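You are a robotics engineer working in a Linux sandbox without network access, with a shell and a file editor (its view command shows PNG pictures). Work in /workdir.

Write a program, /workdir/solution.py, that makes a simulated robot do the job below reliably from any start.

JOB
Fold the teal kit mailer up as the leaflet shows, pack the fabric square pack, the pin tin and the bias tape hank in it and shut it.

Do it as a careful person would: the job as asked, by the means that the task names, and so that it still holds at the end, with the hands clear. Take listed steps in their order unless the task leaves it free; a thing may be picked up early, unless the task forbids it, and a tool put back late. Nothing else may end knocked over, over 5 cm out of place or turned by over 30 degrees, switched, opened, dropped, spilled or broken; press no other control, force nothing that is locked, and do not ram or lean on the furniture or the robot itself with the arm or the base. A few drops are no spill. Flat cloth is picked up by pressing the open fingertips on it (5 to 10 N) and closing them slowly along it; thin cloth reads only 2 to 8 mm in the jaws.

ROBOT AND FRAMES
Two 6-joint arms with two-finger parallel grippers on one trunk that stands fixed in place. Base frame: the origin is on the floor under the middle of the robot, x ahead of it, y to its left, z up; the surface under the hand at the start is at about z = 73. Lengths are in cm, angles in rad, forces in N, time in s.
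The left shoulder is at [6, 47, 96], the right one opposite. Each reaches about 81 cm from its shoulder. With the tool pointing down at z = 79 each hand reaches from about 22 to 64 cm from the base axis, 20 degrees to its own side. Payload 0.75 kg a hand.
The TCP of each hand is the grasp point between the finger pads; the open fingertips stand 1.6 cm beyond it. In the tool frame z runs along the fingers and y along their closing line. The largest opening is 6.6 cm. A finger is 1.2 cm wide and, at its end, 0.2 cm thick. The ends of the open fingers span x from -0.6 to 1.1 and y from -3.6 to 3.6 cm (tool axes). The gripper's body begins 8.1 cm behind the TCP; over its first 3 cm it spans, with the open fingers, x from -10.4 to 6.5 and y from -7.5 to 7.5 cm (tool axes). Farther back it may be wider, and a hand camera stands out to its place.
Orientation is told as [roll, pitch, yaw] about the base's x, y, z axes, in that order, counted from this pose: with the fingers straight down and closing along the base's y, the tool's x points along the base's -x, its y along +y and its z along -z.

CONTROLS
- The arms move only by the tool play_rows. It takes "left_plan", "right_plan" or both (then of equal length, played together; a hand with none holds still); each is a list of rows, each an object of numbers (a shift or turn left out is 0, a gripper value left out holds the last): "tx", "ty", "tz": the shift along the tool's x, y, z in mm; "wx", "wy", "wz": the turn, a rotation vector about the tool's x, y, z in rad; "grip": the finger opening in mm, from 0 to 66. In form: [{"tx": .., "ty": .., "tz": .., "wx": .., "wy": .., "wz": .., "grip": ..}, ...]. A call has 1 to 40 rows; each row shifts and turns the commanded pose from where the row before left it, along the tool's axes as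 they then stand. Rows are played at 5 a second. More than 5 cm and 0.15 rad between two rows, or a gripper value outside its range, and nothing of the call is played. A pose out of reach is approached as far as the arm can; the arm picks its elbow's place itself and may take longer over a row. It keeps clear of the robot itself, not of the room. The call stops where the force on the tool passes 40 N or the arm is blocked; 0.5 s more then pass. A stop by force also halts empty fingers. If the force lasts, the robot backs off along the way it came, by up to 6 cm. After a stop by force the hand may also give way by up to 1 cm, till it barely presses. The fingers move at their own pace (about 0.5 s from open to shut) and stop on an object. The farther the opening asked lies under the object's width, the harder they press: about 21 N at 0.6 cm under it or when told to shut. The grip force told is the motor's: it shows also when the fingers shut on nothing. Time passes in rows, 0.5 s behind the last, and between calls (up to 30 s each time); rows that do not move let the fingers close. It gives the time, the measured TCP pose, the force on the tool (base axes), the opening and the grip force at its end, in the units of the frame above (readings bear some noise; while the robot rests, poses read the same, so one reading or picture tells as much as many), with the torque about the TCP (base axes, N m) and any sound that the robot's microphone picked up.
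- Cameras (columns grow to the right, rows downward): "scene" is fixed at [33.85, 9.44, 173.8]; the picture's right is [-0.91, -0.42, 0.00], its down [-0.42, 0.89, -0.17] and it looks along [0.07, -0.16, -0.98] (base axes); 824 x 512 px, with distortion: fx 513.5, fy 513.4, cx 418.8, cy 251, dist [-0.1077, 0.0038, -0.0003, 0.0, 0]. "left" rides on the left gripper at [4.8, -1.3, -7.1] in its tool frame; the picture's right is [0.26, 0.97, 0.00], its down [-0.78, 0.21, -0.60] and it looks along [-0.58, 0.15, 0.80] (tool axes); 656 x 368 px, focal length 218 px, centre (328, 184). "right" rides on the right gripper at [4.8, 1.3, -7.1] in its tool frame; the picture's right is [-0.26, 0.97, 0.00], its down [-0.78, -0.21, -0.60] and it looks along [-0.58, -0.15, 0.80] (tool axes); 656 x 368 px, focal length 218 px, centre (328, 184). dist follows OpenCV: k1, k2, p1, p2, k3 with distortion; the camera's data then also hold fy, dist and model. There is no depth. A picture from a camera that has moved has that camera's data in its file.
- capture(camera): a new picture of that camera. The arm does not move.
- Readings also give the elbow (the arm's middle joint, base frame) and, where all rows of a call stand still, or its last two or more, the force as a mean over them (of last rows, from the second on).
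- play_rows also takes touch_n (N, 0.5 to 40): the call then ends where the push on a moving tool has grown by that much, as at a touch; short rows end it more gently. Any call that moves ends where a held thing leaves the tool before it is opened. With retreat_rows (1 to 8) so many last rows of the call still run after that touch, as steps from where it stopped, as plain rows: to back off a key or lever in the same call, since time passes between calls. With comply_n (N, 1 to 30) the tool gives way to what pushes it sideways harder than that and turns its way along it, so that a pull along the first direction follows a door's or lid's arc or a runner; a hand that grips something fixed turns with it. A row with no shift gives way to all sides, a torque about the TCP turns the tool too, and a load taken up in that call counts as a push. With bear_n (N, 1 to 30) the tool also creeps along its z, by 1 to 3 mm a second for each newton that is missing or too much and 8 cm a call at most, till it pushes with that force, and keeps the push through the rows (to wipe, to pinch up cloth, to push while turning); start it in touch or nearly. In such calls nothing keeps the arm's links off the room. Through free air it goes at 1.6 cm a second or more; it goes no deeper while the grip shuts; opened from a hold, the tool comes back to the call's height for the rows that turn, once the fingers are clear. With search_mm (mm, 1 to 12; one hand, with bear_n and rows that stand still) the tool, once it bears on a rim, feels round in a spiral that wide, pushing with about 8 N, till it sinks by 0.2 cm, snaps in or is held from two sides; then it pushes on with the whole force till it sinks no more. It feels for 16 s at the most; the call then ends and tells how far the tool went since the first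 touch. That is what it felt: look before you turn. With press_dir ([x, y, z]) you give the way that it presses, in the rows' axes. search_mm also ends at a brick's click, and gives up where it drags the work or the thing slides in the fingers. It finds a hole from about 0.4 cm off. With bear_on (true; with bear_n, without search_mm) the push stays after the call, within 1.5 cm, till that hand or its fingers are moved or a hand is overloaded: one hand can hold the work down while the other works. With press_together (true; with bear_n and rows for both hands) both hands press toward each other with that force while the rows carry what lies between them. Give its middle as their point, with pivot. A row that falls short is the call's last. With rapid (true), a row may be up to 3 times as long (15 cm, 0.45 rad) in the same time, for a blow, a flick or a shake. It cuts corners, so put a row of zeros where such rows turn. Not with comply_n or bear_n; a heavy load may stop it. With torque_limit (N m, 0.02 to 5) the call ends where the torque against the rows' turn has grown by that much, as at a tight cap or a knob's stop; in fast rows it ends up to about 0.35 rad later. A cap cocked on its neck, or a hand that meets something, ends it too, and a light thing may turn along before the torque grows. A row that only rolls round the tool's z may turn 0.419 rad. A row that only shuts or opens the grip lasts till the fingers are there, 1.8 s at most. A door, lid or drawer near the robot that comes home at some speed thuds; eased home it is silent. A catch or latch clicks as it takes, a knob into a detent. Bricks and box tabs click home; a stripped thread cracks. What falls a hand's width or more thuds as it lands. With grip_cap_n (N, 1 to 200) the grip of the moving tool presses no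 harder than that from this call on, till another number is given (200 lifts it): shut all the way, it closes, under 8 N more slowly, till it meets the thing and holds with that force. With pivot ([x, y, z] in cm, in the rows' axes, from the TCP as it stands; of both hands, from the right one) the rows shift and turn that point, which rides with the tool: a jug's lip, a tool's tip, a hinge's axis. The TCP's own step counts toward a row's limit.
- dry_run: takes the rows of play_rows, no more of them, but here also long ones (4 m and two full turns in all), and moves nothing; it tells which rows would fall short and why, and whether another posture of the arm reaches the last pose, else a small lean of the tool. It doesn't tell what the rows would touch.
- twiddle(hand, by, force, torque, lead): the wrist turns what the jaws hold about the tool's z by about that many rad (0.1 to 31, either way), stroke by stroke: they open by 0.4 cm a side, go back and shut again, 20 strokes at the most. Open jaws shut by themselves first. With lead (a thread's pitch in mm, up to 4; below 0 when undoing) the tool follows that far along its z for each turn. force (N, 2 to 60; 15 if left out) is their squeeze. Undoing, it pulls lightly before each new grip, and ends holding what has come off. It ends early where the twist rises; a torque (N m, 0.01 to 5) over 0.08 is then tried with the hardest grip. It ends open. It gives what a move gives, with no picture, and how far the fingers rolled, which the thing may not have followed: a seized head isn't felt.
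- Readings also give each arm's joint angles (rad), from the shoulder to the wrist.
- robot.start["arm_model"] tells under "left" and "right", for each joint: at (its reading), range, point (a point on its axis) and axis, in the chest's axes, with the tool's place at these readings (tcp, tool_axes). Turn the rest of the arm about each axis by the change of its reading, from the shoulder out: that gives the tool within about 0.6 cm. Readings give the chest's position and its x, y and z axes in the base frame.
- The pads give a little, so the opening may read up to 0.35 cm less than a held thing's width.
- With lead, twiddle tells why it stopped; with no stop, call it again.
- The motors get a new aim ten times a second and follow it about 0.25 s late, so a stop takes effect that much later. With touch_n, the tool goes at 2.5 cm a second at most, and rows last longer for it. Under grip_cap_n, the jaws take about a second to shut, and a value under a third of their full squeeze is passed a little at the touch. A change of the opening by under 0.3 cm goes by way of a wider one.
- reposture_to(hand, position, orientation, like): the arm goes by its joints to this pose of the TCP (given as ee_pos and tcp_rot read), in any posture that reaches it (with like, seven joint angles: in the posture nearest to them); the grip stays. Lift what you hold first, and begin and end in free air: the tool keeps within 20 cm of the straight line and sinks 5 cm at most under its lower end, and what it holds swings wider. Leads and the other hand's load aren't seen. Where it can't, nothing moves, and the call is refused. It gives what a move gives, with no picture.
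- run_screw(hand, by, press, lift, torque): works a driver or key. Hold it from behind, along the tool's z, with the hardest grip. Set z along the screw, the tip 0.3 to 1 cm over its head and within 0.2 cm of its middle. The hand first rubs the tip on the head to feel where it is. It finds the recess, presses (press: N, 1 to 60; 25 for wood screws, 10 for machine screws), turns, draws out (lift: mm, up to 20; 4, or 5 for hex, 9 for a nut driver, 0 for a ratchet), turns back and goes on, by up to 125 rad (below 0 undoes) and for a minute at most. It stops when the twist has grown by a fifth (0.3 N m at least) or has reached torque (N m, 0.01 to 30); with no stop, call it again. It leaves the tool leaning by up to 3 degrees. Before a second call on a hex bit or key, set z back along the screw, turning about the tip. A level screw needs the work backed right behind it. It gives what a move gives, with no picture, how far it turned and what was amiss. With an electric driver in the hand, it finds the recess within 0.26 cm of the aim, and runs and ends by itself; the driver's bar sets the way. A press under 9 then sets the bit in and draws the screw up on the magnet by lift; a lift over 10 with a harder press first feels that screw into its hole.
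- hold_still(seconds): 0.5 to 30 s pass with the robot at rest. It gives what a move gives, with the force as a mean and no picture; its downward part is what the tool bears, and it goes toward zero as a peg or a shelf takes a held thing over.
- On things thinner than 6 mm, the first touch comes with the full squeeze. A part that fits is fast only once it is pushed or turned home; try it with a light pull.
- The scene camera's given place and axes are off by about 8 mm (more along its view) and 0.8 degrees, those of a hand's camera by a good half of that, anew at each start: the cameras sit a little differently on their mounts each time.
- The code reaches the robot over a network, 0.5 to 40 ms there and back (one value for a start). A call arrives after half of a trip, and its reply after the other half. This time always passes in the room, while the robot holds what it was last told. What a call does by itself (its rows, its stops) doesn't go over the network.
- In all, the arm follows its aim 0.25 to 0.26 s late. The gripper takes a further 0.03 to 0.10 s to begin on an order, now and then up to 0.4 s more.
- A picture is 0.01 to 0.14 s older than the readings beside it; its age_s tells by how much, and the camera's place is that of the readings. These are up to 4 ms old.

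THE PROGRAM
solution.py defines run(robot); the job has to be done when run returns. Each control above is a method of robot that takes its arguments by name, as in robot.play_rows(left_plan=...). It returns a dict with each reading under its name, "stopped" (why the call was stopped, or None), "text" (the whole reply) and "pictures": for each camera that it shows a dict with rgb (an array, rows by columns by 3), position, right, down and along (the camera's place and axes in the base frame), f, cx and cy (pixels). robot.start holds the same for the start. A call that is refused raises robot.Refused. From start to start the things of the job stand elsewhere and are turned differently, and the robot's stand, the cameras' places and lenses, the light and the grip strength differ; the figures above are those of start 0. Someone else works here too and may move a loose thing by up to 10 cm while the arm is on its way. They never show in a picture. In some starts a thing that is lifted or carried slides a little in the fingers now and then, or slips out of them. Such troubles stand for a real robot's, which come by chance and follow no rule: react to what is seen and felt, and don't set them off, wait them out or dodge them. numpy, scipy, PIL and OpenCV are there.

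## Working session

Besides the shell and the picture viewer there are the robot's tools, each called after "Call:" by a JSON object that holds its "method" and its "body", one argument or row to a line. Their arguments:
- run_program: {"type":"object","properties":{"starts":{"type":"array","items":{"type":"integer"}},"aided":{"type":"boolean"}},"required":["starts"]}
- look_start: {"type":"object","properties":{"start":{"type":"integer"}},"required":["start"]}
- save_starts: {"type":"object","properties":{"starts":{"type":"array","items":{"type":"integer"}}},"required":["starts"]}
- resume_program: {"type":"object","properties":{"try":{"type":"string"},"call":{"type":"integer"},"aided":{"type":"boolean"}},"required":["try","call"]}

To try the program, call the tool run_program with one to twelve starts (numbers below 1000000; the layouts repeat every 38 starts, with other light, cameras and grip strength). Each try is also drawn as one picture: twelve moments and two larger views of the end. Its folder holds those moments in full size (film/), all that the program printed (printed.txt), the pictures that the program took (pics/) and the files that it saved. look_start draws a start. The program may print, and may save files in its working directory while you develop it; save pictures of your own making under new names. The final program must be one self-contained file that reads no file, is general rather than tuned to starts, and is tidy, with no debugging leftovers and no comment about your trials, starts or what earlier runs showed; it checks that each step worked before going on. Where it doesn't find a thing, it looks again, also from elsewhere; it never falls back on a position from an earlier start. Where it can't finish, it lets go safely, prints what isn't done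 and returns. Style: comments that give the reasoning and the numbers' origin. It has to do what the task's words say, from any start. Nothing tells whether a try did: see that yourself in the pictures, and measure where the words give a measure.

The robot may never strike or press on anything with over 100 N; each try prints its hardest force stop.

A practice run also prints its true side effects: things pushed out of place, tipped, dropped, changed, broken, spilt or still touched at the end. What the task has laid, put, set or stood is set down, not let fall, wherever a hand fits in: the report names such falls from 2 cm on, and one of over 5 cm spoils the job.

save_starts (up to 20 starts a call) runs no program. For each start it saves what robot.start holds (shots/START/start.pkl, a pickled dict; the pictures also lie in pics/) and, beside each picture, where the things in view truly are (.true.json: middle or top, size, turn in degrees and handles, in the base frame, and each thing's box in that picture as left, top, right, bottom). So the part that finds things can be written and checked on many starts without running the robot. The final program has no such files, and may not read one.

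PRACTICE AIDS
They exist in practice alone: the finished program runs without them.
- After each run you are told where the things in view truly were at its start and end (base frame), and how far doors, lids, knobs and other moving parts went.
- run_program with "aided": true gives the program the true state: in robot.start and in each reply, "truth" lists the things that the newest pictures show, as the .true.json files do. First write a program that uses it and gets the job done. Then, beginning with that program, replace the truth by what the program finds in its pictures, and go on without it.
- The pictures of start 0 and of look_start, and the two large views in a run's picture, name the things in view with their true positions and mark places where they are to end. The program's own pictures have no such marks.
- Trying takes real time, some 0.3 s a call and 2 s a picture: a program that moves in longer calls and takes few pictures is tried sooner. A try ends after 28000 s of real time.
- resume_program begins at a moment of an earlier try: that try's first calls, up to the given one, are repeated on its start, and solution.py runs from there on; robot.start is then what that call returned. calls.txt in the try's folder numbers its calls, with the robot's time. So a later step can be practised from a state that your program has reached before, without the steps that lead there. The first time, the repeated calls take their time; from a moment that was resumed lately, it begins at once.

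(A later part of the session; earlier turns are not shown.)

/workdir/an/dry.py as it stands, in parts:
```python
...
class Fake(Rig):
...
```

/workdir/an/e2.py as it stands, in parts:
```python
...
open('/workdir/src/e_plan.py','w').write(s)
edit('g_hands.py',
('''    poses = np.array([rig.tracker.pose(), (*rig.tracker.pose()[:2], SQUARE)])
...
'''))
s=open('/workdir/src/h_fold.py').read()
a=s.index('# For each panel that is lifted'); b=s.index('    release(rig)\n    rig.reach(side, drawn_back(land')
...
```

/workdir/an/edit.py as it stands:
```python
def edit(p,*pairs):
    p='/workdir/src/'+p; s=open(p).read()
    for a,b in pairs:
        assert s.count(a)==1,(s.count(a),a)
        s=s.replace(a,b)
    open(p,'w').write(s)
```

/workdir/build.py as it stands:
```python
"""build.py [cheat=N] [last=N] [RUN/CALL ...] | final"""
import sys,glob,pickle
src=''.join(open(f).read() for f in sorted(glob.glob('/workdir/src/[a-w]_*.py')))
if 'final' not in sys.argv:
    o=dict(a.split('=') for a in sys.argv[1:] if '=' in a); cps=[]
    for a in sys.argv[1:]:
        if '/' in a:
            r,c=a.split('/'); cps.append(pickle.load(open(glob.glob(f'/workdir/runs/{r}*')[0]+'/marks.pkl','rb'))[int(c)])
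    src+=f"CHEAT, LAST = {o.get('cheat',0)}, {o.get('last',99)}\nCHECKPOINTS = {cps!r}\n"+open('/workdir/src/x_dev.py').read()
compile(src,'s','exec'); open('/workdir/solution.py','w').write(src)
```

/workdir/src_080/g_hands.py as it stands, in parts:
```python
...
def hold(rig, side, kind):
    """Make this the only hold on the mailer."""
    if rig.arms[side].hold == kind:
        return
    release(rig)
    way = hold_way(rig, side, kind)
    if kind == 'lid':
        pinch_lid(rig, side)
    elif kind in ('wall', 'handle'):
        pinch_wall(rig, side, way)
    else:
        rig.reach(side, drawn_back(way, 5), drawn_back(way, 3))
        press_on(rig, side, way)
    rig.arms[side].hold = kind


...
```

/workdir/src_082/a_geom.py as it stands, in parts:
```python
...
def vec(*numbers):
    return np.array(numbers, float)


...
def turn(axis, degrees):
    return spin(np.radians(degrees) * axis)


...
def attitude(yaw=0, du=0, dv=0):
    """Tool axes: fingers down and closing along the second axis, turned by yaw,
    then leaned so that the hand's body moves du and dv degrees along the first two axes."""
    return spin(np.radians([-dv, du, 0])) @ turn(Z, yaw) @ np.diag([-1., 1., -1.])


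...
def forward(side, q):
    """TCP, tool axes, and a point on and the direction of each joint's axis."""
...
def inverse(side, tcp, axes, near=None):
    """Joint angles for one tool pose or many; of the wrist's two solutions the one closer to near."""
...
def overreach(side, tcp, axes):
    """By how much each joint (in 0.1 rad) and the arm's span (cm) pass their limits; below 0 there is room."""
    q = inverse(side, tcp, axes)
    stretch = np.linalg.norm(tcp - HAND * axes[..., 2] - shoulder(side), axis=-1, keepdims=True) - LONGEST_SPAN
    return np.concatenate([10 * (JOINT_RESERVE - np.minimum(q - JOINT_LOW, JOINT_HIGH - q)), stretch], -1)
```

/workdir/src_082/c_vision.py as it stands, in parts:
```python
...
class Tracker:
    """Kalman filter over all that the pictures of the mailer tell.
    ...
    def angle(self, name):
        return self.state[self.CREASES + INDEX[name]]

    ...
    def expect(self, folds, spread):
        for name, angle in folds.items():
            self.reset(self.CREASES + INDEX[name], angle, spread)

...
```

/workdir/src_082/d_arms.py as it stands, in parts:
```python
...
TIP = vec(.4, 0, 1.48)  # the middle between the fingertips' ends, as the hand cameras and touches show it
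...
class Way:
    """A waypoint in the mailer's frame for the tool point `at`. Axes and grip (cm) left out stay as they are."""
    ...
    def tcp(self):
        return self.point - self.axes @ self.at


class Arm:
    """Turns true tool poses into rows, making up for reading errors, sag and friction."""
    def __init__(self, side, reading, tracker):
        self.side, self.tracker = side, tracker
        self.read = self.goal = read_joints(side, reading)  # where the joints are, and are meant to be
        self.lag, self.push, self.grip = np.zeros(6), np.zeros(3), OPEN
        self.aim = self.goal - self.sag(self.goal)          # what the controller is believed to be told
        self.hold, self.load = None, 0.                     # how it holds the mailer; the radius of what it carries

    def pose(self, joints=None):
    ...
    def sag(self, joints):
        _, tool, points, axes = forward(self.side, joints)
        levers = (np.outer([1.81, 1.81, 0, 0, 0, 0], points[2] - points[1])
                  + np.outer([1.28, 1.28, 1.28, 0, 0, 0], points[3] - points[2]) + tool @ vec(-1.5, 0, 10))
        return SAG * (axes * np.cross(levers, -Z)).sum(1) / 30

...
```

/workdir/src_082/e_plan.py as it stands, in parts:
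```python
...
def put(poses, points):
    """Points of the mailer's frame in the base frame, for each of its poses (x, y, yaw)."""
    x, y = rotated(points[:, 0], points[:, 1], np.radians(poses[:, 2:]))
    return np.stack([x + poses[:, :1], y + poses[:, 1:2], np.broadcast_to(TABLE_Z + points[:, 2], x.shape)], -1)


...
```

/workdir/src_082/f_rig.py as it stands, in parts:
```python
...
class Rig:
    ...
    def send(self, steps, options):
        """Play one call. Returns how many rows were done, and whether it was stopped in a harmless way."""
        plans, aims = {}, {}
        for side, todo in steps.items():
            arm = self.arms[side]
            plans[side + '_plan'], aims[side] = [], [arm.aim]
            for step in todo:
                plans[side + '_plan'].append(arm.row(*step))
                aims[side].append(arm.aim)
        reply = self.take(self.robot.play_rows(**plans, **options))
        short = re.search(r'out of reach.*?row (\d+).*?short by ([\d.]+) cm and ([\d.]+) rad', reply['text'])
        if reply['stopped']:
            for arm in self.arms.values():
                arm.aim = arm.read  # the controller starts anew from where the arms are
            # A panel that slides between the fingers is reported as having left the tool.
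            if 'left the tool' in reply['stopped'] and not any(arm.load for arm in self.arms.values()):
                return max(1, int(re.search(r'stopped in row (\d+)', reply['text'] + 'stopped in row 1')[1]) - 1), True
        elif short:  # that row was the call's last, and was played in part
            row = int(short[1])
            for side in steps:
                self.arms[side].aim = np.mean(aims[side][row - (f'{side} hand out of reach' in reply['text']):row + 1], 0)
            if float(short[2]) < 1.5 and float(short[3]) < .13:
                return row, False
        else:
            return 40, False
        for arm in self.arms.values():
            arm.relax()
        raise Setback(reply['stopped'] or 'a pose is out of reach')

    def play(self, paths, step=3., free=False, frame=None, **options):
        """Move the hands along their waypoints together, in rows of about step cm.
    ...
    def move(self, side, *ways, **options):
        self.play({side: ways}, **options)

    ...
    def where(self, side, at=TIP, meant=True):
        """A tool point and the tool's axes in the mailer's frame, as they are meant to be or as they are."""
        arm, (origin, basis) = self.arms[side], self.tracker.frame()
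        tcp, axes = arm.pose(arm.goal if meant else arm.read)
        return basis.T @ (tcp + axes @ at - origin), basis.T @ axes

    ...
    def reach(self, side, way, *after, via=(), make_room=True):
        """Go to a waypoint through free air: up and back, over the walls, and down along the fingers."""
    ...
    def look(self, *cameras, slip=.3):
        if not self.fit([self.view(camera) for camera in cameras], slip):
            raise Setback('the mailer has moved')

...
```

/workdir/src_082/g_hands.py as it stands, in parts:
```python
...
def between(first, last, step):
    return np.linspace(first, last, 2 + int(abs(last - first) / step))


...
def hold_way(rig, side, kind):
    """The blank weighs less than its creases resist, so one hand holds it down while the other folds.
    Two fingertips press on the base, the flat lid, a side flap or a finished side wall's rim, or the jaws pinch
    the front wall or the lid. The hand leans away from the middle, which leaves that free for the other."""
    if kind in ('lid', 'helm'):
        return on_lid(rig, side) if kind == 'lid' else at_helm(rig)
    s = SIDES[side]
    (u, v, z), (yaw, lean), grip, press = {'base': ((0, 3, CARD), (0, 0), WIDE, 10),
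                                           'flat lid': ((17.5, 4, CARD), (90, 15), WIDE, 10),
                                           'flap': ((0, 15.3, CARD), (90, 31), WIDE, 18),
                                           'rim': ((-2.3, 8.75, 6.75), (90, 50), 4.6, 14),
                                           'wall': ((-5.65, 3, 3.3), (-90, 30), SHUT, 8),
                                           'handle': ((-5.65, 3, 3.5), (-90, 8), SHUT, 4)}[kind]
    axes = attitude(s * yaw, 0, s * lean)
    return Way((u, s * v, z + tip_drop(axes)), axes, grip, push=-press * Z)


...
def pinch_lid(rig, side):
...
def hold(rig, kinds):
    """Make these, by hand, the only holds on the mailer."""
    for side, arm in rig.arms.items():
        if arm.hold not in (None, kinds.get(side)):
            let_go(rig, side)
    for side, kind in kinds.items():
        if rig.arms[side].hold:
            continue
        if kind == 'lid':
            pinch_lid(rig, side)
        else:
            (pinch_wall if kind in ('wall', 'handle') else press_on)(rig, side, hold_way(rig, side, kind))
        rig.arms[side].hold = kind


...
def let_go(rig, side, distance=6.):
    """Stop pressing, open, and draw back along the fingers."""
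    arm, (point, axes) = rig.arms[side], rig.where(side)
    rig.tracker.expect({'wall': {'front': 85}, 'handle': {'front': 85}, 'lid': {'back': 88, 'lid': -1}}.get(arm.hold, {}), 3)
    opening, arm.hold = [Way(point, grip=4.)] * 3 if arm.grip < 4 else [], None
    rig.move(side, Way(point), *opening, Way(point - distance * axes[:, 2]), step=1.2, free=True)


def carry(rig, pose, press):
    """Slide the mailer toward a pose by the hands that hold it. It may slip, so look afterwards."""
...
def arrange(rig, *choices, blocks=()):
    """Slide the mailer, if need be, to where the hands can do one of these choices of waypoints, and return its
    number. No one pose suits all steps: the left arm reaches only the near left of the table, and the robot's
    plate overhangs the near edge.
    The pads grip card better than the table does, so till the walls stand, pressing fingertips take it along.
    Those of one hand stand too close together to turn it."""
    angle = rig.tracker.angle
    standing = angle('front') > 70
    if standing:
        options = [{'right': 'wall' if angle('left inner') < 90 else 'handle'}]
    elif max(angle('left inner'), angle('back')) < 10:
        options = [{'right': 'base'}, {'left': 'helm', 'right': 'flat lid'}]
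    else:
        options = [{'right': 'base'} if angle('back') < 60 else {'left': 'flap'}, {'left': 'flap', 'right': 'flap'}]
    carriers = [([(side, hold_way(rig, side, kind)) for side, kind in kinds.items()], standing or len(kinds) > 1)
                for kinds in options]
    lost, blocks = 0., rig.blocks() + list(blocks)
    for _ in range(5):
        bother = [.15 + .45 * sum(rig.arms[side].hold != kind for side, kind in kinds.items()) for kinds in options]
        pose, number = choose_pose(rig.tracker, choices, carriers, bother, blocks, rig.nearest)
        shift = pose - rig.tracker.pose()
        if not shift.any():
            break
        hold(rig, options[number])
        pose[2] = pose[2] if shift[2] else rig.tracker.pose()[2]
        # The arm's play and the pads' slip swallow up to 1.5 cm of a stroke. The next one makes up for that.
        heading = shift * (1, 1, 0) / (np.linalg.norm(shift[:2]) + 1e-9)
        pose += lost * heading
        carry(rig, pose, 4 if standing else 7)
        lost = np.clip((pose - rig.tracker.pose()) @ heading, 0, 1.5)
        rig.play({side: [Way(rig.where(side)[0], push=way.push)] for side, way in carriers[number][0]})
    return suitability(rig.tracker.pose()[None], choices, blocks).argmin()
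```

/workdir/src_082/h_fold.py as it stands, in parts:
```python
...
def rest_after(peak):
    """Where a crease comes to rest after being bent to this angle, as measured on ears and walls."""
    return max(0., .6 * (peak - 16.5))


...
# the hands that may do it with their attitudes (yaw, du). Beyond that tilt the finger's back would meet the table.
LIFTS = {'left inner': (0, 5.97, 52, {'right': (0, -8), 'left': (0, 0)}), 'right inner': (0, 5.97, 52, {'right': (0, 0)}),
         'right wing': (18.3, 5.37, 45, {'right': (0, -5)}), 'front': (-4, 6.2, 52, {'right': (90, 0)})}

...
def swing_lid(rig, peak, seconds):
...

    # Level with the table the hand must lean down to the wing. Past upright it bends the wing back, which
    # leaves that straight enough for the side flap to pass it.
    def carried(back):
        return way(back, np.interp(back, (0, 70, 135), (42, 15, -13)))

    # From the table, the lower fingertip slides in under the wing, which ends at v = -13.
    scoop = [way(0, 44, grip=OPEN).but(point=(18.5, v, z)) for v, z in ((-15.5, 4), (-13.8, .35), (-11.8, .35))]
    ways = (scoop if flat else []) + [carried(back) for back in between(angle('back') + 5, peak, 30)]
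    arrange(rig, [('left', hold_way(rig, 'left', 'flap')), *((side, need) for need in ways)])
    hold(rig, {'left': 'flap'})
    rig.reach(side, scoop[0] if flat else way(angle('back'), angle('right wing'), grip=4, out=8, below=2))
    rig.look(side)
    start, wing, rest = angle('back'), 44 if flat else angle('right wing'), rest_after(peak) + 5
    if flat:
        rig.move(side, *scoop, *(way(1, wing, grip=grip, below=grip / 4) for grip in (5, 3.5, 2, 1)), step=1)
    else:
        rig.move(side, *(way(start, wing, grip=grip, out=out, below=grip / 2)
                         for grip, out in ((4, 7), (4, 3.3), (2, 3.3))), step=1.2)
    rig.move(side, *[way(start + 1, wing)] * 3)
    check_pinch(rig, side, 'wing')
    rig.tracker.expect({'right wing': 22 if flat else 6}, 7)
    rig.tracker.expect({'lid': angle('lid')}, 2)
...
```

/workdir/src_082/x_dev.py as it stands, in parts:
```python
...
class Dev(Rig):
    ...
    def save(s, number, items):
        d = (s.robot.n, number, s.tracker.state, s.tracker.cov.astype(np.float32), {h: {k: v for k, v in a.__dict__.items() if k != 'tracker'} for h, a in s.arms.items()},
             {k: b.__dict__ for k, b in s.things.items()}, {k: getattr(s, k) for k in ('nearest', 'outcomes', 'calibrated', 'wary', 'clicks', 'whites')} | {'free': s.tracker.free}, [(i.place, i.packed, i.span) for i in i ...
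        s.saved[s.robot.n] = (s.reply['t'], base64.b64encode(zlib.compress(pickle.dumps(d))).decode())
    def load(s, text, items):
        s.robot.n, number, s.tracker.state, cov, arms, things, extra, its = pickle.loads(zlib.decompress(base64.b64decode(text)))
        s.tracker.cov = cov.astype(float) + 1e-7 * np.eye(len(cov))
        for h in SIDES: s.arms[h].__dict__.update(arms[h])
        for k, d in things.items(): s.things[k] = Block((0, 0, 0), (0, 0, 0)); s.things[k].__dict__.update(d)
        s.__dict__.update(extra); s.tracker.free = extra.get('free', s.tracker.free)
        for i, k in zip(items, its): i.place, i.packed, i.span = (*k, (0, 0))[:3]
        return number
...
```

```bash
cd /workdir && ls runs | wc -l; ls runs | tail -45 | tr '\n' ' '; for f in $(ls runs/0[5-8]*/log.txt); do grep -A5 "stopped in row" $f | grep -v LOOK | awk -v n=$(echo $f | cut -d/ -f2) '/stopped in row/ && !/left the tool/ {p=5} p>0 {print n, substr($0,1,200); p--}'; done | tail -90
```

```text
102
057_start12 058_start12 059_start12 060_start12 061_start12 062_start12 063_start12 064_start12 065_start12 066_start12 067_start12 068_start12 069_start12 070_start12 071_start12 072_start12 073_start12 074_start12 075_start12 076_start12 077_start12 078_start12 079_start12 080_start0 080_start1 080_start12 080_start16 080_start30 080_start33 081_start0 081_start1 081_start12 081_start13 081_start16 081_start18 081_start2 081_start22 081_start30 081_start33 081_start37 081_start5 082_start59 082_start66 082_start68 082_start75 080_start0 420 close:1368 l -1.4,9.4,0.8 e 0.0,0.0,0.0 F 2,-5,1 g3.09 stopped in row 2 (left hand): the force on the tool passed its limit at 40 N (the readings are from after the stop); the commanded pose is n 
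080_start0 421 back_off:1745 l -1.2,9.3,1.1 e 0.1,-0.0,0.3 F 3,-7,-5 g4.02 
080_start0 422 let_go:1049 l -3.2,8.3,7.8 e 0.3,-0.4,1.4 F -1,1,-5 g4.02 
080_start0 423 back_off:1745 r 5.8,-7.6,10.9 e -0.0,-0.0,-0.0 F -1,0,-6 g0.23 
080_start0 424 let_go:1049 r 6.1,-13.0,13.9 e 0.2,0.1,0.7 F 7,2,-6 g3.99 RW=7 
080_start1 348 close:1363 l -1.2,8.9,2.3 e 0.0,0.0,0.0 F -1,4,2 g0.93 stopped in row 1 (left hand): the force on the tool passed its limit at 40 N (the readings are from after the stop); the commanded pose is n 
080_start1 349 back_off:1745 l -1.2,8.8,2.4 e -0.0,-0.0,0.1 F 5,-16,-9 g0.89 
080_start1 350 let_go:1049 l -3.1,7.6,9.6 e 0.3,-0.6,1.8 F 1,-2,-6 g3.99 LT=79 LI=100 
080_start1 351 back_off:1745 r 6.1,-7.8,11.1 e 0.0,0.0,0.0 F -1,0,-5 g0.20 
080_start1 352 let_go:1049 r 6.3,-13.1,13.9 e 0.1,0.3,0.5 F 8,2,-6 g3.99 
080_start12 166 carry:1068 r 1.5,-2.2,0.5 e 0.0,0.0,0.0 F -1,-2,2 g6.19 stopped in row 6 (right hand): the force on the tool passed its limit at 40 N (the readings are from after the stop); the commanded pose is 
080_start12 167 back_off:1745 l -12.8,59.8,22.9 e 0.0,-0.0,0.1 F -3,-0,-5 g6.61 
080_start12 168 let_go:1049 l -12.5,59.7,29.0 e 0.3,-0.0,0.2 F 0,1,-4 g6.61 
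080_start12 169 back_off:1745 r 1.6,-2.1,0.6 e 0.1,0.1,0.2 F 2,3,-5 g6.20 
080_start12 170 let_go:1049 r 1.9,-2.0,7.1 e 0.3,0.1,0.6 F -0,-2,-5 g6.20 
080_start12 392 close:1368 l -1.5,8.7,0.7 e 0.0,0.0,0.0 F 3,-8,-0 g2.99 stopped in row 2 (left hand): the force on the tool passed its limit at 40 N (the readings are from after the stop); the commanded pose is n
080_start12 393 back_off:1745 l -1.3,8.6,1.2 e 0.1,-0.1,0.5 F -0,1,-5 g3.96 |36.8,-12.0,0.0,0.3,2.0| L=-3 
080_start12 394 let_go:1049 l -3.4,7.5,8.0 e 0.2,-0.7,1.6 F 5,-17,-4 g3.96 
080_start12 395 back_off:1745 r 5.8,-7.8,11.0 e 0.0,0.0,0.1 F 3,-1,-7 g0.17 
080_start12 396 let_go:1049 r 6.0,-13.2,13.9 e 0.1,0.2,0.8 F 9,1,-6 g4.00 |36.9,-12.0,0.0,0.0,0.0| RW=7 L=-1 
080_start12 492 lower_lid:1638 r -6.4,-13.9,11.7 e 0.0,0.0,0.0 F -0,-4,3 g1.33 stopped in row 15 (right hand): the force on the tool passed its limit at 40 N (the readings are from after the stop); the commanded 
080_start12 492 lower_lid:1638 l -6.2,2.7,11.8 e 0.0,0.0,0.0 F -1,-3,2 g0.24 
080_start12 493 back_off:1745 l -6.2,2.6,11.8 e 0.0,0.0,0.1 F -1,-7,-5 g0.24 
080_start12 495 let_go:1049 l -11.6,3.3,14.8 e 0.1,-0.3,0.8 F 0,-10,-6 g4.02 stopped in row 3 (right hand): the held thing left the tool; the commanded pose is now the measured one |29.8,-8.2,10.0,0.0,0.0| FSP<29
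080_start12 496 back_off:1745 r -6.3,-13.3,12.2 e 0.1,-0.0,0.2 F 1,1,-3 g1.23 
080_start16 225 lift:1153 r -6.9,-3.9,0.4 e 0.0,0.0,0.0 F -2,-0,6 g3.05 stopped in row 1 (right hand): the force on the tool passed its limit at 46 N (the readings are from after the stop); the commanded pose is 
080_start16 226 back_off:1745 l -2.6,58.8,22.9 e 0.1,-0.1,0.1 F -3,2,-4 g6.61 
080_start16 227 let_go:1049 l -2.5,58.9,29.2 e 0.1,-0.0,0.4 F 0,-1,-4 g6.61 
080_start16 228 back_off:1745 r -10.1,-3.8,0.4 e 0.0,0.1,0.0 F -2,-0,-4 g0.00 |38.5,-15.2,8.0,0.1,0.0| 
080_start16 229 let_go:1049 r -9.9,-3.5,7.1 e 0.3,0.3,0.8 F -0,-1,-6 g3.99 
080_start16 250 lift:1153 r -6.5,-3.9,0.5 e 0.0,0.0,0.0 F -1,0,4 g3.96 stopped in row 1 (right hand): the force on the tool passed its limit at 45 N (the readings are from after the stop); the commanded pose is  
080_start16 251 back_off:1745 l -1.0,58.9,22.8 e 0.0,-0.0,0.1 F -1,-0,-4 g6.61 
080_start16 252 let_go:1049 l -0.7,58.8,29.2 e 0.2,-0.0,0.5 F 2,1,-4 g6.61 
080_start16 253 back_off:1745 r -9.7,-3.7,0.5 e 0.1,0.1,0.1 F 1,1,-5 g0.00 |37.3,-15.6,8.0,0.1,0.0| 
080_start16 254 let_go:1049 r -9.7,-3.6,6.7 e 0.2,0.2,0.3 F -1,-2,-6 g4.02 
080_start30 27 carry:1068 r 0.6,-2.9,0.5 e 0.0,0.0,0.0 F 2,4,3 g6.19 stopped in row 4 (right hand): the force on the tool passed its limit at 40 N (the readings are from after the stop); the commanded pose is  
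080_start30 28 back_off:1745 l -30.4,62.7,22.8 e 0.1,-0.1,-0.0 F -4,-1,-4 g6.61 
080_start30 29 let_go:1049 l -30.5,62.8,29.0 e -0.1,0.0,0.2 F -0,-0,-5 g6.61 
080_start30 30 back_off:1745 r 0.5,-2.9,0.5 e -0.0,0.0,-0.0 F 2,3,-6 g6.21 
080_start30 31 let_go:1049 r 0.7,-2.7,6.8 e 0.1,0.1,0.3 F -2,-1,-6 g6.21 
080_start30 43 carry:1068 r 1.4,-2.9,0.5 e 0.0,0.0,0.0 F 3,2,2 g6.19 stopped in row 3 (right hand): the force on the tool passed its limit at 40 N (the readings are from after the stop); the commanded pose is  |3
080_start30 44 back_off:1745 l -26.2,66.1,23.1 e 0.1,-0.0,0.1 F 1,0,-3 g6.61 
080_start30 45 let_go:1049 l -26.3,66.1,29.2 e -0.0,0.0,0.2 F 0,0,-5 g6.61 
080_start30 46 back_off:1745 r 1.6,-2.8,0.6 e 0.1,0.1,0.1 F 2,3,-6 g6.19 
080_start30 47 let_go:1049 r 1.9,-2.6,6.8 e 0.3,0.3,0.3 F -1,0,-6 g6.19 
081_start1 84 lift:1220 r 0.0,-16.8,0.8 e 0.0,0.0,0.0 F -2,-0,2 g6.60 stopped in row 8 (right hand): the force on the tool passed its limit at 40 N (the readings are from after the stop); the commanded pose is  
081_start1 85 back_off:1798 l -7.2,57.0,22.7 e -0.0,0.0,0.1 F 2,1,-2 g6.63 
081_start1 86 let_go:1118 l -7.0,57.1,28.9 e 0.0,0.1,0.3 F 1,-1,-5 g6.63 
081_start1 87 back_off:1798 r 0.0,-20.0,0.5 e 0.1,0.0,0.0 F 0,1,-5 g6.58 
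081_start2 51 carry:1131 l -1.6,16.4,1.1 e 0.0,0.0,0.0 F -14,11,5 g6.20 stopped in row 8 (right hand): the force on the tool passed its limit at 44 N (the readings are from after the stop); the commanded pose is
081_start2 51 carry:1131 r 1.5,-14.0,0.9 e 0.0,0.0,0.0 F 5,2,-2 g6.15 
081_start2 52 back_off:1798 l -1.5,16.3,1.2 e 0.1,-0.1,0.1 F -1,1,-4 g6.20 
081_start2 53 let_go:1118 l -1.1,19.2,7.4 e 0.6,-0.2,1.1 F 14,-12,-6 g6.20 
081_start2 54 back_off:1798 r 1.5,-14.1,0.9 e 0.0,-0.1,0.0 F 5,-0,-7 g6.15 
081_start30 67 lift:1220 r 0.3,-16.6,0.4 e 0.0,0.0,0.0 F -1,0,4 g6.62 stopped in row 13 (right hand): the force on the tool passed its limit at 40 N (the readings are from after the stop); the commanded pose is 
081_start30 68 back_off:1798 l -32.2,63.9,23.2 e 0.0,-0.0,-0.0 F -3,-3,-3 g6.61 
081_start30 69 let_go:1118 l -32.2,63.8,29.3 e 0.1,-0.0,0.2 F -1,1,-6 g6.61 
081_start30 70 back_off:1798 r 0.2,-19.8,0.3 e 0.0,-0.0,0.0 F 0,1,-0 g6.58 
081_start33 344 close:1431 l -1.1,8.4,2.4 e 0.0,0.0,0.0 F 7,-15,0 g0.99 stopped in row 1 (left hand): the force on the tool passed its limit at 40 N (the readings are from after the stop); the commanded pose is n
081_start33 345 back_off:1798 l -1.2,8.5,2.6 e -0.0,0.1,0.3 F 10,-21,-7 g0.92 LI=106 LT=74 
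081_start33 346 let_go:1118 l -3.1,7.6,9.3 e 0.2,-0.1,1.4 F 1,1,-6 g4.00 |39.2,-11.4,-1.0,0.5,3.0| LT=79 LI=101 L=-3 
081_start33 347 back_off:1798 r 5.9,-7.5,10.9 e -0.1,0.2,0.1 F 2,-1,-7 g0.19 
081_start33 348 let_go:1118 r 6.2,-12.8,13.8 e 0.1,0.4,0.7 F 9,1,-6 g3.98 |39.3,-11.3,-1.0,0.0,0.0| L=-1 
```

```bash
cd /workdir/an && cat lib.py | head -20; cat > sg.py <<'E'
from lib import *
class T: 
    def offsets(s,side): return np.zeros(6)
st=pickle.load(open('../shots/0/start.pkl','rb'))
for side,p,ax in (('left',(28,43,102),attitude()),('right',(28,-43,102),attitude()),('left',(35,-3,83),attitude(0,10,-8)),('left',(42,1,83),attitude(0,10,-8)),('right',(43,-25,87),attitude(0,0,-55)),('right',(33,-20,81),attitude()),('right',(30,-15,81),attitude(90,0,0)),('left',(48,20,88),attitude(0,16,0))):
    a=Arm(side,st,T()); q=inverse(side,vec(*p),ax); s=a.sag(q)
    t0,a0=forward(side,q)[:2]; t1,a1=forward(side,q-s)[:2]
    print(side,p,(t1+a1@TIP-t0-a0@TIP).round(2))
E
python sg.py; cat d1.txt d2.txt | wc -l
```

```text
import sys,pickle,time,glob,json
for f in sorted(glob.glob('/workdir/src/[a-w]_*.py')): exec(compile(open(f).read(),f,'exec'))
np.set_printoptions(precision=2,suppress=True,linewidth=170)
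def joints(h,p,R,at=TIP): return np.degrees(inverse(h,vec(*p)-R@at,R))
left (28, 43, 102) [ 0.17 -0.03  0.38]
right (28, -43, 102) [0.17 0.03 0.38]
left (35, -3, 83) [ 0.25 -0.39  1.62]
left (42, 1, 83) [ 0.3  -0.35  1.61]
right (43, -25, 87) [0.36 0.11 0.87]
right (33, -20, 81) [0.37 0.35 0.75]
right (30, -15, 81) [0.31 0.43 0.82]
left (48, 20, 88) [ 0.31 -0.19  1.31]
65
```

```bash
cd /workdir/an && cat d1.txt d2.txt | cut -c1-330; ps aux | grep dry.py | head -3
```

```text
0 [ 37. -14. -15.] ['envelope 0', 'leaflet', 'leaflet top']
   lilip:2[38,-18,2] lirwp:[31,-18,2] libw:[31,-10,2] lifp:[38,-10,2] folbei:[38,-12,2] ralf:[34,-16,2] crlf:[34,-12,2] pafsp:L16 [32,-8,-38] papt:L16 [34,-8,-38] pabth:L16 shl:[36,-8,-6] 
   sim 995s calls 308 cpu 110s
2 [ 31.8 -23.8 -16. ] ['envelope 0', 'leaflet', 'leaflet top']
   lilip:2[35,-24,2] lifp:[39,-24,2] folbei:[39,-22,18] folfei:[39,-22,10] forbei:[35,-19,2] rarf:[35,-18,-6] crrf:[35,-21,2] crlf:[35,-12,2] pafsp:R16 [44,-18,2] papt:L16 [33,-9,-38] pabth:L16 [33,-10,-46] shl:[36,-10,-6] 
   pack the pin tin: slide-tray@arrange:180:0.6
   pack the bias tape hank: slide-tray@arrange:180:0.6
   shut the lid: slide-tray@arrange:180:0.4
   sim 1069s calls 320 cpu 179s
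4 [ 29.  -16.6 -16. ] ['envelope 0', 'leaflet', 'leaflet top']
   lilip:2[32,-21,2] lifp:[40,-21,2] folbei:[36,-21,10] folfei:[36,-21,2] forbei:[36,-18,2] crlf:[35,-12,2] pafsp:L16 [34,-3,34] papt:L16 [32,0,42] pabth:L16 [32,-3,42] shl:[36,-8,2] 
   pack the fabric square pack: lj2@pack:172:0.3 lspan@pack:181:0.3
   sim 1009s calls 304 cpu 176s
6 [26.8 -5.5 -4. ] ['envelope 0', 'leaflet', 'leaflet top']
   lirip:[30,-8,-4] lirwp:[30,-14,-4] libw:[28,-6,-4] lifp:[39,-10,-4] folbei:[39,-12,10] folfei:[39,-12,2] rarf:[37,-4,-6] crrf:[37,-10,2] pafsp:L16 [37,-2,2] papt:L16 pabth:L16 [36,-6,-14] 
   raise the right flap: slide-tray@arrange:180:0.5
   crease the right flap: slide-tray@arrange:180:0.5
   sim 1005s calls 311 cpu 157s
8 [ 32.2 -17.1  10. ] ['envelope 0', 'leaflet', 'leaflet top']
   lirwp:[31,-19,10] libw:[32,-23,10] 2[32,-20,2] lifp:[40,-20,2] folbei:[40,-17,10] forbei:[38,-17,10] rarf:[35,-17,2] crlf:[35,-11,2] pafsp:L16 [32,-10,-30] [34,-8,-46] papt:L16 pabth:L16 shl:[37,-8,-14] 
   sim 1007s calls 310 cpu 162s
10 [ 26.9 -12.   -5. ] ['envelope 0', 'leaflet', 'leaflet top']
   lilip:2[31,-14,10] lirwp:[30,-16,10] libw:[31,-18,10] lifp:[39,-18,10] stfwu:2[39,-18,2] folbei:[39,-18,10] forbei:[39,-16,10] ralf:[39,-16,-6] crlf:[39,-10,-6] pafsp:R31 papt:L16 [39,-3,-6] pabth:L16 
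   sim 952s calls 303 cpu 157s
12 [ 38.2 -12.3 -12. ] ['envelope 0', 'leaflet', 'leaflet top']
   lilip:2[38,-20,2] lirwp:[34,-20,2] libw:[34,-15,2] lifp:[40,-15,2] folbei:[40,-15,10] ralf:[35,-15,2] crlf:[35,-12,2] pafsp:L16 [35,-3,2] papt:L16 pabth:L16 
   sim 962s calls 295 cpu 110s
14 [ 38.6 -18.4   1. ] ['envelope 0', 'leaflet', 'leaflet top']
   lirwp:[33,-18,1] libw:[33,-14,1] lifp:[39,-14,1] folbei:[37,-14,2] crlf:[37,-11,2] pafsp:L26 [37,-3,2] papt:L16 pabth:L16 [34,-2,26] shl:[37,-2,10] 
   sim 980s calls 295 cpu 113s
16 [33.5 -4.7  3. ] ['envelope 0', 'leaflet', 'leaflet top']
   lilip:[35,-17,3] lirwp:[30,-17,3] libw:[34,-12,3] lifp:[40,-12,3] rarf:[36,-12,2] pafsp:L16 [36,-3,2] papt:L16 pabth:L16 
   sim 962s calls 294 cpu 128s
18 [32.2 -9.1 -2. ] ['envelope 0', 'leaflet', 'leaflet top']
   lilip:[31,-2,-2] lirwp:[28,-14,-2] lifp:[40,-14,-2] folbei:[37,-14,2] crlf:[37,-11,2] pafsp:L16 [38,-3,-6] papt:L16 pabth:L16 
   sim 927s calls 284 cpu 133s
20 [ 27.7 -15.2 -10. ] ['envelope 0', 'leaflet', 'leaflet top']
   lilip:2[31,-20,2] libw:[31,-14,2] lifp:[40,-14,2] folbei:[37,-14,2] ralf:[35,-20,2] crlf:[35,-12,2] pafsp:L16 [34,-8,-30] papt:L16 pabth:L16 [37,-6,-30] shl:[37,-6,-14] 
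   sim 979s calls 302 cpu 155s
22 [ 31.7  -7.5 -20. ] ['envelope 0', 'leaflet', 'leaflet top']
   lilip:2[30,-2,2] lirwp:[27,-14,2] libw:[33,-9,2] lifp:[39,-10,2] rarf:[38,-10,2] pafsp:L16 [38,-3,2] papt:L16 pabth:L16 
   sim 980s calls 300 cpu 173s
24 [ 31.9 -24.2  18. ] ['envelope 0', 'leaflet', 'leaflet top']
   lilip:2[33,-18,10] lirwp:[30,-18,10] libw:[33,-23,10] lifp:2[39,-23,2] folbei:[36,-21,10] folfei:[36,-21,2] forbei:[36,-18,2] ralf:[33,-21,2] crlf:[35,-12,2] pafsp:R36 [36,-12,-6] papt:R26 [36,-14,-6] pabth:R26 [36,-20,-6] shl:[36,-9,-6] 
   sim 985s calls 314 cpu 184s
26 [ 29.1 -23.5 -23. ] ['envelope 0', 'leaflet', 'leaflet top']
   lilip:2[32,-31,2] libw:[31,-24,2] lifp:[40,-24,2] folbei:[38,-24,18] folfei:[40,-22,10] forbei:[35,-19,2] crlf:[35,-12,2] pafsp:L16 [34,-8,-54] papt:R16 [35,-18,-54] pabth:R16 shl:[37,-10,-6] 
   sim 989s calls 302 cpu 157s
28 [ 29.2 -15.3  28. ] ['envelope 0', 'leaflet', 'leaflet top']
   lilip:2[28,-3,2] lirwp:[28,-14,2] libw:[31,-5,2] lifp:[40,-12,2] folbei:[40,-12,10] folfei:[40,-12,2] rarf:[38,-5,2] ralf:[38,-14,2] crlf:[38,-11,2] pafsp:L16 [38,-2,2] papt:L16 [35,-5,-6] pabth:L16 
   sim 1007s calls 314 cpu 186s
30 [ 32.  -27.4 -22. ] ['envelope 0', 'leaflet', 'leaflet top']
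   lilip:2[34,-32,2] lirip:[32,-32,2] libw:[30,-24,2] lifp:[40,-24,2] folbei:[38,-24,18] folfei:[36,-23,2] forbei:[35,-20,-6] crrf:[34,-24,2] ralf:[34,-21,2] crlf:[34,-14,2] pafsp:R16 [35,-20,-30] papt:R16 [35,-23,-30] pabth:R26 [36,-23,-6] shl:[36,-14,-6] 
   fold the right back ear in: slide-tray@arrange:180:0.4
   crease the right flap: slide-tray@arrange:180:0.4
   sim 1029s calls 321 cpu 162s
32 [ 26.8 -14.7  17. ] ['envelope 0', 'leaflet', 'leaflet top']
   lilip:2[30,-18,2] [30,-19,2] libw:[30,-16,2] lifp:[39,-16,2] folbei:[39,-16,10] rarf:[36,-18,-14] crrf:[36,-18,2] crlf:[36,-12,2] pafsp:L16 [34,-7,-30] papt:L16 pabth:R16 shl:[36,-7,-6] 
   sim 1022s calls 315 cpu 143s
34 [ 36.7 -13.9  -3. ] ['envelope 0', 'leaflet', 'leaflet top']
   lilip:2[38,-20,2] lirwp:[32,-18,2] libw:[32,-9,2] lifp:[40,-12,2] folbei:[38,-12,2] ralf:[35,-12,2] pafsp:L16 [35,-5,-6] papt:L16 pabth:L16 
   sim 935s calls 293 cpu 115s
36 [ 32.3 -18.3  12. ] ['envelope 0', 'leaflet', 'leaflet top']
   libw:[34,-23,12] lifp:2[40,-23,2] folbei:[40,-23,18] folfei:[40,-21,10] forbei:[38,-17,10] ralf:[35,-17,2] crlf:[35,-12,2] pafsp:L16 [34,-2,34] papt:L16 pabth:L16 shl:[35,-2,2] 
   sim 948s calls 289 cpu 138s
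agent     7302  0.0  0.0   4320  2676 ?        S    18:30   0:00 grep dry.py
```

```bash
cd /workdir/an && grep -n "JOINT_RESERVE\|LONGEST_SPAN" ../src/a_geom.py | head -4; cat > aw.py <<'E'
from dry import *
rig=Fake(28); rig.tracker.state[Tracker.PLACE]=39.5,-11.7,8.1
rig.tracker.expect({'back':30,'right wing':20,'front':33,'left inner':30,'right inner':30},1)
way=partial(on_wing,rig,'right',slant=30)
for pose in ((39.5,-11.7,8.1),(39.5,-11.7,2),(37,-11.7,8),(40,-23,2),(40,-12,2)):
    P=np.array([pose],float); out=[]
    for n,w in (('appr',way(30,20,grip=4,out=8,below=2)),('pinch',way(30,20)),('c35',way(35,np.interp(35,(0,70,135),(42,15,-13)))),('c60',way(60,19))):
        p=put(P,w.tcp()[None])[0,0]; o=overreach('right',p,turn(Z,pose[2])@w.axes); out.append(f'{n} {o.max():.1f}@{o.argmax()}')
    print(pose,out)
E
python aw.py
```

```text
64:JOINT_RESERVE, LONGEST_SPAN = .08, 59.3
129:    stretch = np.linalg.norm(tcp - HAND * axes[..., 2] - shoulder(side), axis=-1, keepdims=True) - LONGEST_SPAN
130:    return np.concatenate([10 * (JOINT_RESERVE - np.minimum(q - JOINT_LOW, JOINT_HIGH - q)), stretch], -1)
(39.5, -11.7, 8.1) ['appr 4.2@2', 'pinch 2.7@1', 'c35 -0.5@1', 'c60 -3.5@1']
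(39.5, -11.7, 2) ['appr 0.3@1', 'pinch 0.3@1', 'c35 -1.7@1', 'c60 -4.3@1']
(37, -11.7, 8) ['appr 0.9@1', 'pinch 0.6@1', 'c35 -1.5@1', 'c60 -4.2@1']
(40, -23, 2) ['appr 0.9@1', 'pinch 0.4@1', 'c35 -1.8@1', 'c60 -4.3@1']
(40, -12, 2) ['appr 0.6@1', 'pinch 0.5@1', 'c35 -1.6@1', 'c60 -4.2@1']
```

```bash
cd /workdir/an && cat > e1.py <<'E'
from edit import edit
edit('h_fold.py',
("""    def carried(back):
        return way(back, np.interp(back, (0, 70, 135), (42, 15, -13)))
""","""    def raised(back):
        return np.interp(back, (0, 70, 135), (42, 15, -13))

    def carried(back):
        return way(back, raised(back))
"""),
("""    ways = (scoop if flat else []) + [carried(back) for back in between(angle('back') + 5, peak, 30)]
    arrange(rig, [('left', hold_way(rig, 'left', 'flap')), *((side, need) for need in ways)])
    hold(rig, {'left': 'flap'})
    rig.reach(side, scoop[0] if flat else way(angle('back'), angle('right wing'), grip=4, out=8, below=2))
    rig.look(side)
    start, wing, rest = angle('back'), 44 if flat else angle('right wing'), rest_after(peak) + 5
""","""    wing = 44 if flat else max(angle('right wing'), raised(angle('back')))
    approach = scoop if flat else [way(angle('back'), wing, grip=4, out=8, below=2)]
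    ways = approach + [carried(back) for back in between(angle('back') + 5, peak, 30)]
    arrange(rig, [('left', hold_way(rig, 'left', 'flap')), *((side, need) for need in ways)])
    hold(rig, {'left': 'flap'})
    rig.reach(side, approach[0])
    rig.look(side)
    start, rest = angle('back'), rest_after(peak) + 5
"""))
edit('f_rig.py',
("""                arm.aim = arm.read  # the controller starts anew from where the arms are
""","""                arm.aim = arm.read - arm.sag(arm.read)  # the controller now holds the arms just where they are
"""))
edit('d_arms.py',
("""        self.hold, self.load = None, 0.                     # how it holds the mailer; the radius of what it carries
""","""        self.hold = self.grasp = None                       # its kind of hold on the mailer, and that hold's waypoint
        self.load = 0.                                      # the radius of what it carries
"""))
edit('g_hands.py',
("""    if kind in ('lid', 'helm'):
""","""    if rig.arms[side].hold == kind:
        return rig.arms[side].grasp
    if kind in ('lid', 'helm'):
"""),
("""        if kind == 'lid':
            pinch_lid(rig, side)
        else:
            (pinch_wall if kind in ('wall', 'handle') else press_on)(rig, side, hold_way(rig, side, kind))
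        rig.arms[side].hold = kind
""","""        way = hold_way(rig, side, kind)
        if kind == 'lid':
            pinch_lid(rig, side)
        else:
            (pinch_wall if kind in ('wall', 'handle') else press_on)(rig, side, way)
        rig.arms[side].hold, rig.arms[side].grasp = kind, way
"""),
("""    carriers = [([(side, hold_way(rig, side, kind)) for side, kind in kinds.items()], standing or len(kinds) > 1)
                for kinds in options]
    lost, blocks = 0., rig.blocks() + list(blocks)
    for _ in range(5):
""","""    lost, blocks = 0., rig.blocks() + list(blocks)
    for _ in range(6):
        carriers = [([(side, hold_way(rig, side, kind)) for side, kind in kinds.items()], standing or len(kinds) > 1)
                    for kinds in options]
"""),
("""        carry(rig, pose, 4 if standing else 7)
        lost = np.clip((pose - rig.tracker.pose()) @ heading, 0, 1.5)
        rig.play({side: [Way(rig.where(side)[0], push=way.push)] for side, way in carriers[number][0]})
""","""        carry(rig, pose, 4 if standing else 8)
        lost = np.clip((pose - rig.tracker.pose()) @ heading, 0, 1.5)
        for side in options[number]:
            point, grasp = rig.where(side, meant=False)[0], rig.arms[side].grasp
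            if np.linalg.norm((point - grasp.point)[:2]) > 2.8:  # any farther and it could slide off its panel
                let_go(rig, side)
            else:
                rig.move(side, Way(rig.where(side)[0], push=grasp.push))
"""))
E
python e1.py; cat d2.txt | cut -c1-330
```

```text
1 [ 29.2 -19.2  -5. ] ['envelope 0', 'leaflet', 'leaflet top']
   lilip:2[29,-21,2] lifp:[40,-21,2] [43,-21,2] stbwu:[43,-22,2] folbei:[38,-22,26] folfei:[41,-22,18] forbei:[35,-19,18] rarf:[37,-16,34] crrf:[32,-15,18] ralf:[34,-21,2] crlf:[32,-12,10] pafsp:R11 [34,-19,42] papt:L16 [32,-10,-46] pabth:L16 shl:[37,-13,-6] 
   lift the front panel: slide-tray@arrange:180:0.5
   fold the right back ear in: slide-tray@arrange:180:0.5
   raise the left flap: slide-tray@arrange:180:0.5
   lock the left wall: lj5@close:286:1.0 ljump@close:286:0.4
   pack the pin tin: slide-tray@arrange:180:0.6
   shut the lid: slide-tray@arrange:180:0.6
   sim 1070s calls 323 cpu 128s
3 [ 29.4 -20.9  15. ] ['envelope 0', 'leaflet', 'leaflet top']
   lilip:2[31,-19,10] lifp:[38,-19,10] folfei:[40,-19,10] forbei:[40,-16,10] rarf:[38,-16,2] ralf:[35,-19,-6] crlf:[35,-12,2] pafsp:L16 [35,-3,2] papt:L16 [37,-3,-6] pabth:R21 
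   sim 1003s calls 302 cpu 181s
5 [ 31.8 -16.3 -13. ] ['envelope 0', 'leaflet', 'leaflet top']
   lilip:2[36,-18,2] lirwp:[32,-18,2] libw:[32,-16,2] lifp:[39,-16,2] folbei:[39,-16,10] rarf:[39,-13,18] ralf:[38,-15,2] crlf:[38,-10,2] pafsp:L16 [35,-1,26] papt:L16 pabth:L26 shl:[35,-6,2] 
   pack the bias tape hank: lj2@pick:125:0.9 lj2@pick:126:0.9 lj2@pack:162:0.6
   sim 1019s calls 312 cpu 185s
7 [ 38.2 -17.  -15. ] ['envelope 0', 'leaflet', 'leaflet top']
   lilip:2[37,-18,2] lirwp:[32,-18,2] libw:[37,-14,2] lifp:[40,-14,2] folbei:[37,-14,2] crlf:[37,-11,2] pafsp:L16 [37,-4,2] papt:L11 pabth:L11 [34,-4,10] shl:[37,-4,10] 
   sim 994s calls 306 cpu 126s
9 [ 26.6 -24.   17. ] ['envelope 0', 'leaflet', 'leaflet top']
   lilip:2[30,-21,2] lifp:[39,-21,2] folbei:[39,-18,10] folfei:[40,-20,10] forbei:[36,-18,10] ralf:[34,-15,2] crlf:[34,-12,2] pafsp:R36 [37,-14,-14] papt:R26 [40,-18,-14] pabth:R21 [40,-24,-14] shl:[37,-10,-6] 
   sim 960s calls 302 cpu 158s
11 [ 28.8 -15.6  13. ] ['envelope 0', 'leaflet', 'leaflet top']
   lilip:2[30,-20,2] libw:[30,-14,2] lifp:[39,-17,2] folbei:[39,-17,10] rarf:[35,-20,-6] ralf:[35,-20,2] crlf:[35,-13,2] pafsp:L16 [33,-8,-38] papt:L16 pabth:L16 [35,-8,-38] shl:[36,-8,-14] 
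   sim 1035s calls 312 cpu 154s
13 [ 31.9 -18.2  -6. ] ['envelope 0', 'leaflet', 'leaflet top']
   lilip:2[33,-21,2] lifp:[39,-21,2] folbei:[36,-21,10] folfei:[36,-21,2] forbei:[36,-18,2] crlf:[35,-12,2] pafsp:L16 [35,-5,-6] papt:L16 [35,-6,-30] pabth:L16 [33,-9,-46] shl:[36,-9,-14] 
   sim 990s calls 304 cpu 144s
15 [ 39.4 -20.1   5. ] ['envelope 0', 'leaflet', 'leaflet top']
   lirwp:[33,-20,5] libw:[38,-17,5] folbei:[36,-17,5] folfei:[36,-17,2] crlf:[36,-11,2] pafsp:L16 [36,-4,2] papt:L1 [35,-4,2] pabth:L21 [33,-4,26] shl:[36,-4,10] 
   sim 977s calls 297 cpu 116s
17 [ 33.5 -10.6 -16. ] ['envelope 0', 'leaflet', 'leaflet top']
   lilip:2[32,-2,2] lirwp:[28,-12,2] libw:[30,-2,2] lifp:[40,-12,2] folbei:[36,-14,2] crlf:[35,-12,2] pafsp:L16 [36,-3,2] papt:L16 pabth:L16 
   sim 950s calls 294 cpu 128s
19 [ 28.  -14.3  -6. ] ['envelope 0', 'leaflet', 'leaflet top']
   lilip:2[32,-17,10] lirip:[31,-16,10] lirwp:[30,-17,10] libw:[32,-19,10] lifp:[38,-17,10] folfei:[40,-17,10] forbei:[38,-17,10] rarf:[40,-14,26] ralf:[34,-16,2] crlf:[34,-13,2] pafsp:R31 [38,-16,-14] papt:R31 [38,-19,-14] pabth:L16 [36,-5,-14] shl:[36,-5,-6] 
   pack the pin tin: rj2@pick:125:0.4 rj2@pick:126:0.4
   sim 1068s calls 330 cpu 151s
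21 [26.5 -5.3 12. ] ['envelope 0', 'leaflet', 'leaflet top']
   lilip:2[28,-4,2] lirwp:[26,-11,2] libw:[28,-7,2] lifp:[38,-8,2] stfwu:[38,-7,2] folbei:[38,-7,18] folfei:[38,-7,2] rarf:[42,-2,18] ralf:[34,1,2] crlf:[38,-1,2] pafsp:L16 papt:L16 pabth:L16 
   fold the left back ear in: lj4@bend:31:0.7 lj6@bend:31:0.7 lj6@bend:33:1.0 lj4@bend:33:1.1
   sim 969s calls 304 cpu 157s
23 [ 27.  -15.4   2. ] ['envelope 0', 'leaflet', 'leaflet top']
   lilip:[27,-5,2] lirwp:[27,-12,2] libw:[28,-6,2] lifp:[39,-11,2] rarf:[34,1,2] crrf:[34,0,10] ralf:[36,-3,2] crlf:[38,-3,2] pafsp:L16 [36,0,34] papt:L16 pabth:L16 shl:[36,0,10] 
   sim 1023s calls 313 cpu 160s
25 [ 32.8 -15.3  13. ] ['envelope 0', 'leaflet', 'leaflet top']
   lirwp:[30,-17,13] libw:[34,-20,13] lifp:[39,-18,13] stbwu:2[39,-18,2] folbei:[39,-18,10] forbei:[39,-17,10] rarf:[39,-17,2] crlf:[39,-11,2] pafsp:L16 [36,-3,2] papt:L16 [36,-3,-14] pabth:R26 
   sim 1004s calls 307 cpu 172s
27 [29.3 -9.2 -2. ] ['envelope 0', 'leaflet', 'leaflet top']
   lilip:2[29,-20,2] lirwp:[29,-17,2] libw:[29,-5,2] lifp:[38,-9,2] folbei:[38,-11,10] folfei:[38,-11,2] rarf:[37,-9,2] ralf:[37,-17,2] crlf:[35,-12,2] pafsp:L16 [35,-3,2] papt:L16 pabth:L16 
   fold the left back ear in: lj5@bend:33:0.4 ljump@bend:33:0.5
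   sim 992s calls 307 cpu 171s
29 [ 33.6 -18.4  -5. ] ['envelope 0', 'leaflet', 'leaflet top']
   lilip:2[34,-18,10] lirwp:[32,-20,10] libw:[34,-15,10] lifp:[38,-17,10] stfwu:2[38,-17,2] folbei:[38,-17,10] folfei:[40,-17,10] crlf:[40,-9,10] pafsp:R36 [40,-17,-14] papt:L16 [35,-6,-22] pabth:L16 shl:[37,-6,-14] 
   sim 995s calls 313 cpu 168s
31 [ 38.9 -23.2   1. ] ['envelope 0', 'leaflet', 'leaflet top']
   lirwp:[36,-23,1] libw:[34,-22,1] lifp:[39,-22,1] folbei:[36,-22,10] folfei:[39,-22,10] forbei:[36,-19,2] crlf:[36,-11,2] pafsp:L16 [33,-10,-54] papt:R21 [33,-14,-54] pabth:R16 [33,-19,-54] shl:[39,-11,-6] 
   raise the left flap: lf+-bias@bend:31:0.6
   pack the fabric square pack: slide-tray@arrange:180:0.4
   sim 966s calls 302 cpu 123s
33 [ 32.3 -17.3  -1. ] ['envelope 0', 'leaflet', 'leaflet top']
   lilip:2[35,-19,10] lirwp:[32,-20,10] libw:[35,-19,10] lifp:2[40,-19,2] folbei:[38,-19,10] folfei:[40,-19,10] forbei:[38,-17,10] ralf:[34,-20,2] crlf:[34,-13,2] pafsp:L16 [34,-8,-54] papt:L16 pabth:L16 [34,-8,-46] shl:[35,-8,-6] 
   sim 1016s calls 313 cpu 154s
35 [ 33.  -15.5  30. ] ['envelope 0', 'leaflet', 'leaflet top']
   lilip:2[36,-17,10] lirwp:[30,-17,10] libw:[34,-20,10] lifp:2[39,-20,2] folbei:[38,-20,10] folfei:[38,-20,2] forbei:[38,-17,2] ralf:[38,-18,2] crlf:[38,-11,2] pafsp:R36 [44,-11,2] papt:L16 [34,-8,-38] pabth:L16 shl:[36,-8,-6] 
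   sim 996s calls 311 cpu 148s
37 [ 27.7 -20.2  13. ] ['envelope 0', 'leaflet', 'leaflet top']
   lilip:2[29,-22,2] libw:[29,-20,2] lifp:[40,-20,2] folbei:[37,-20,10] folfei:[37,-20,2] forbei:[35,-19,2] crlf:[34,-13,2] pafsp:R16 [43,-16,2] papt:L16 [34,-10,-54] pabth:L16 [38,-7,-38] [40,-5,-38] shl:[43,-7,-6] 
   sim 1004s calls 311 cpu 138s
```

```bash
cd /workdir && python - <<'E'
import re
p='src/x_dev.py'; s=open(p).read()
s=s.replace("""        for i, k in zip(items, its)""","""        for h, a in s.arms.items():
            if a.hold and a.grasp is None: k, a.hold = a.hold, None; a.grasp = hold_way(s, h, k); a.hold = k
        for i, k in zip(items, its)""")
s=s.replace("{k: v for k, v in a.__dict__.items() if k != 'tracker'}","{k: v for k, v in a.__dict__.items() if k not in ('tracker', 'grasp')}")
open(p,'w').write(s)
E
cd an; (FAST=1 LAST=9 python dry.py 28 > d1.txt 2>&1 &); FAST=1 LAST=9 python dry.py 1; sleep 20; cat d1.txt; cd ..; python build.py; cp -r src src_083
```

```text
1 [ 29.2 -19.2  -5. ] ['envelope 0', 'leaflet', 'leaflet top']
   lilip:2[29,-21,2] lifp:[40,-21,2] [43,-21,2] stbwu:[43,-22,2] folbei:[38,-22,26] 
   lift the front panel: slide-tray@arrange:183:0.5
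   sim 437s calls 130 cpu 61s
28 [ 29.2 -15.3  28. ] ['envelope 0', 'leaflet', 'leaflet top']
   lilip:2[28,-3,2] lirwp:[28,-14,2] libw:[31,-5,2] lifp:[40,-12,2] folbei:[40,-12,10] 
   sim 441s calls 135 cpu 72s
```

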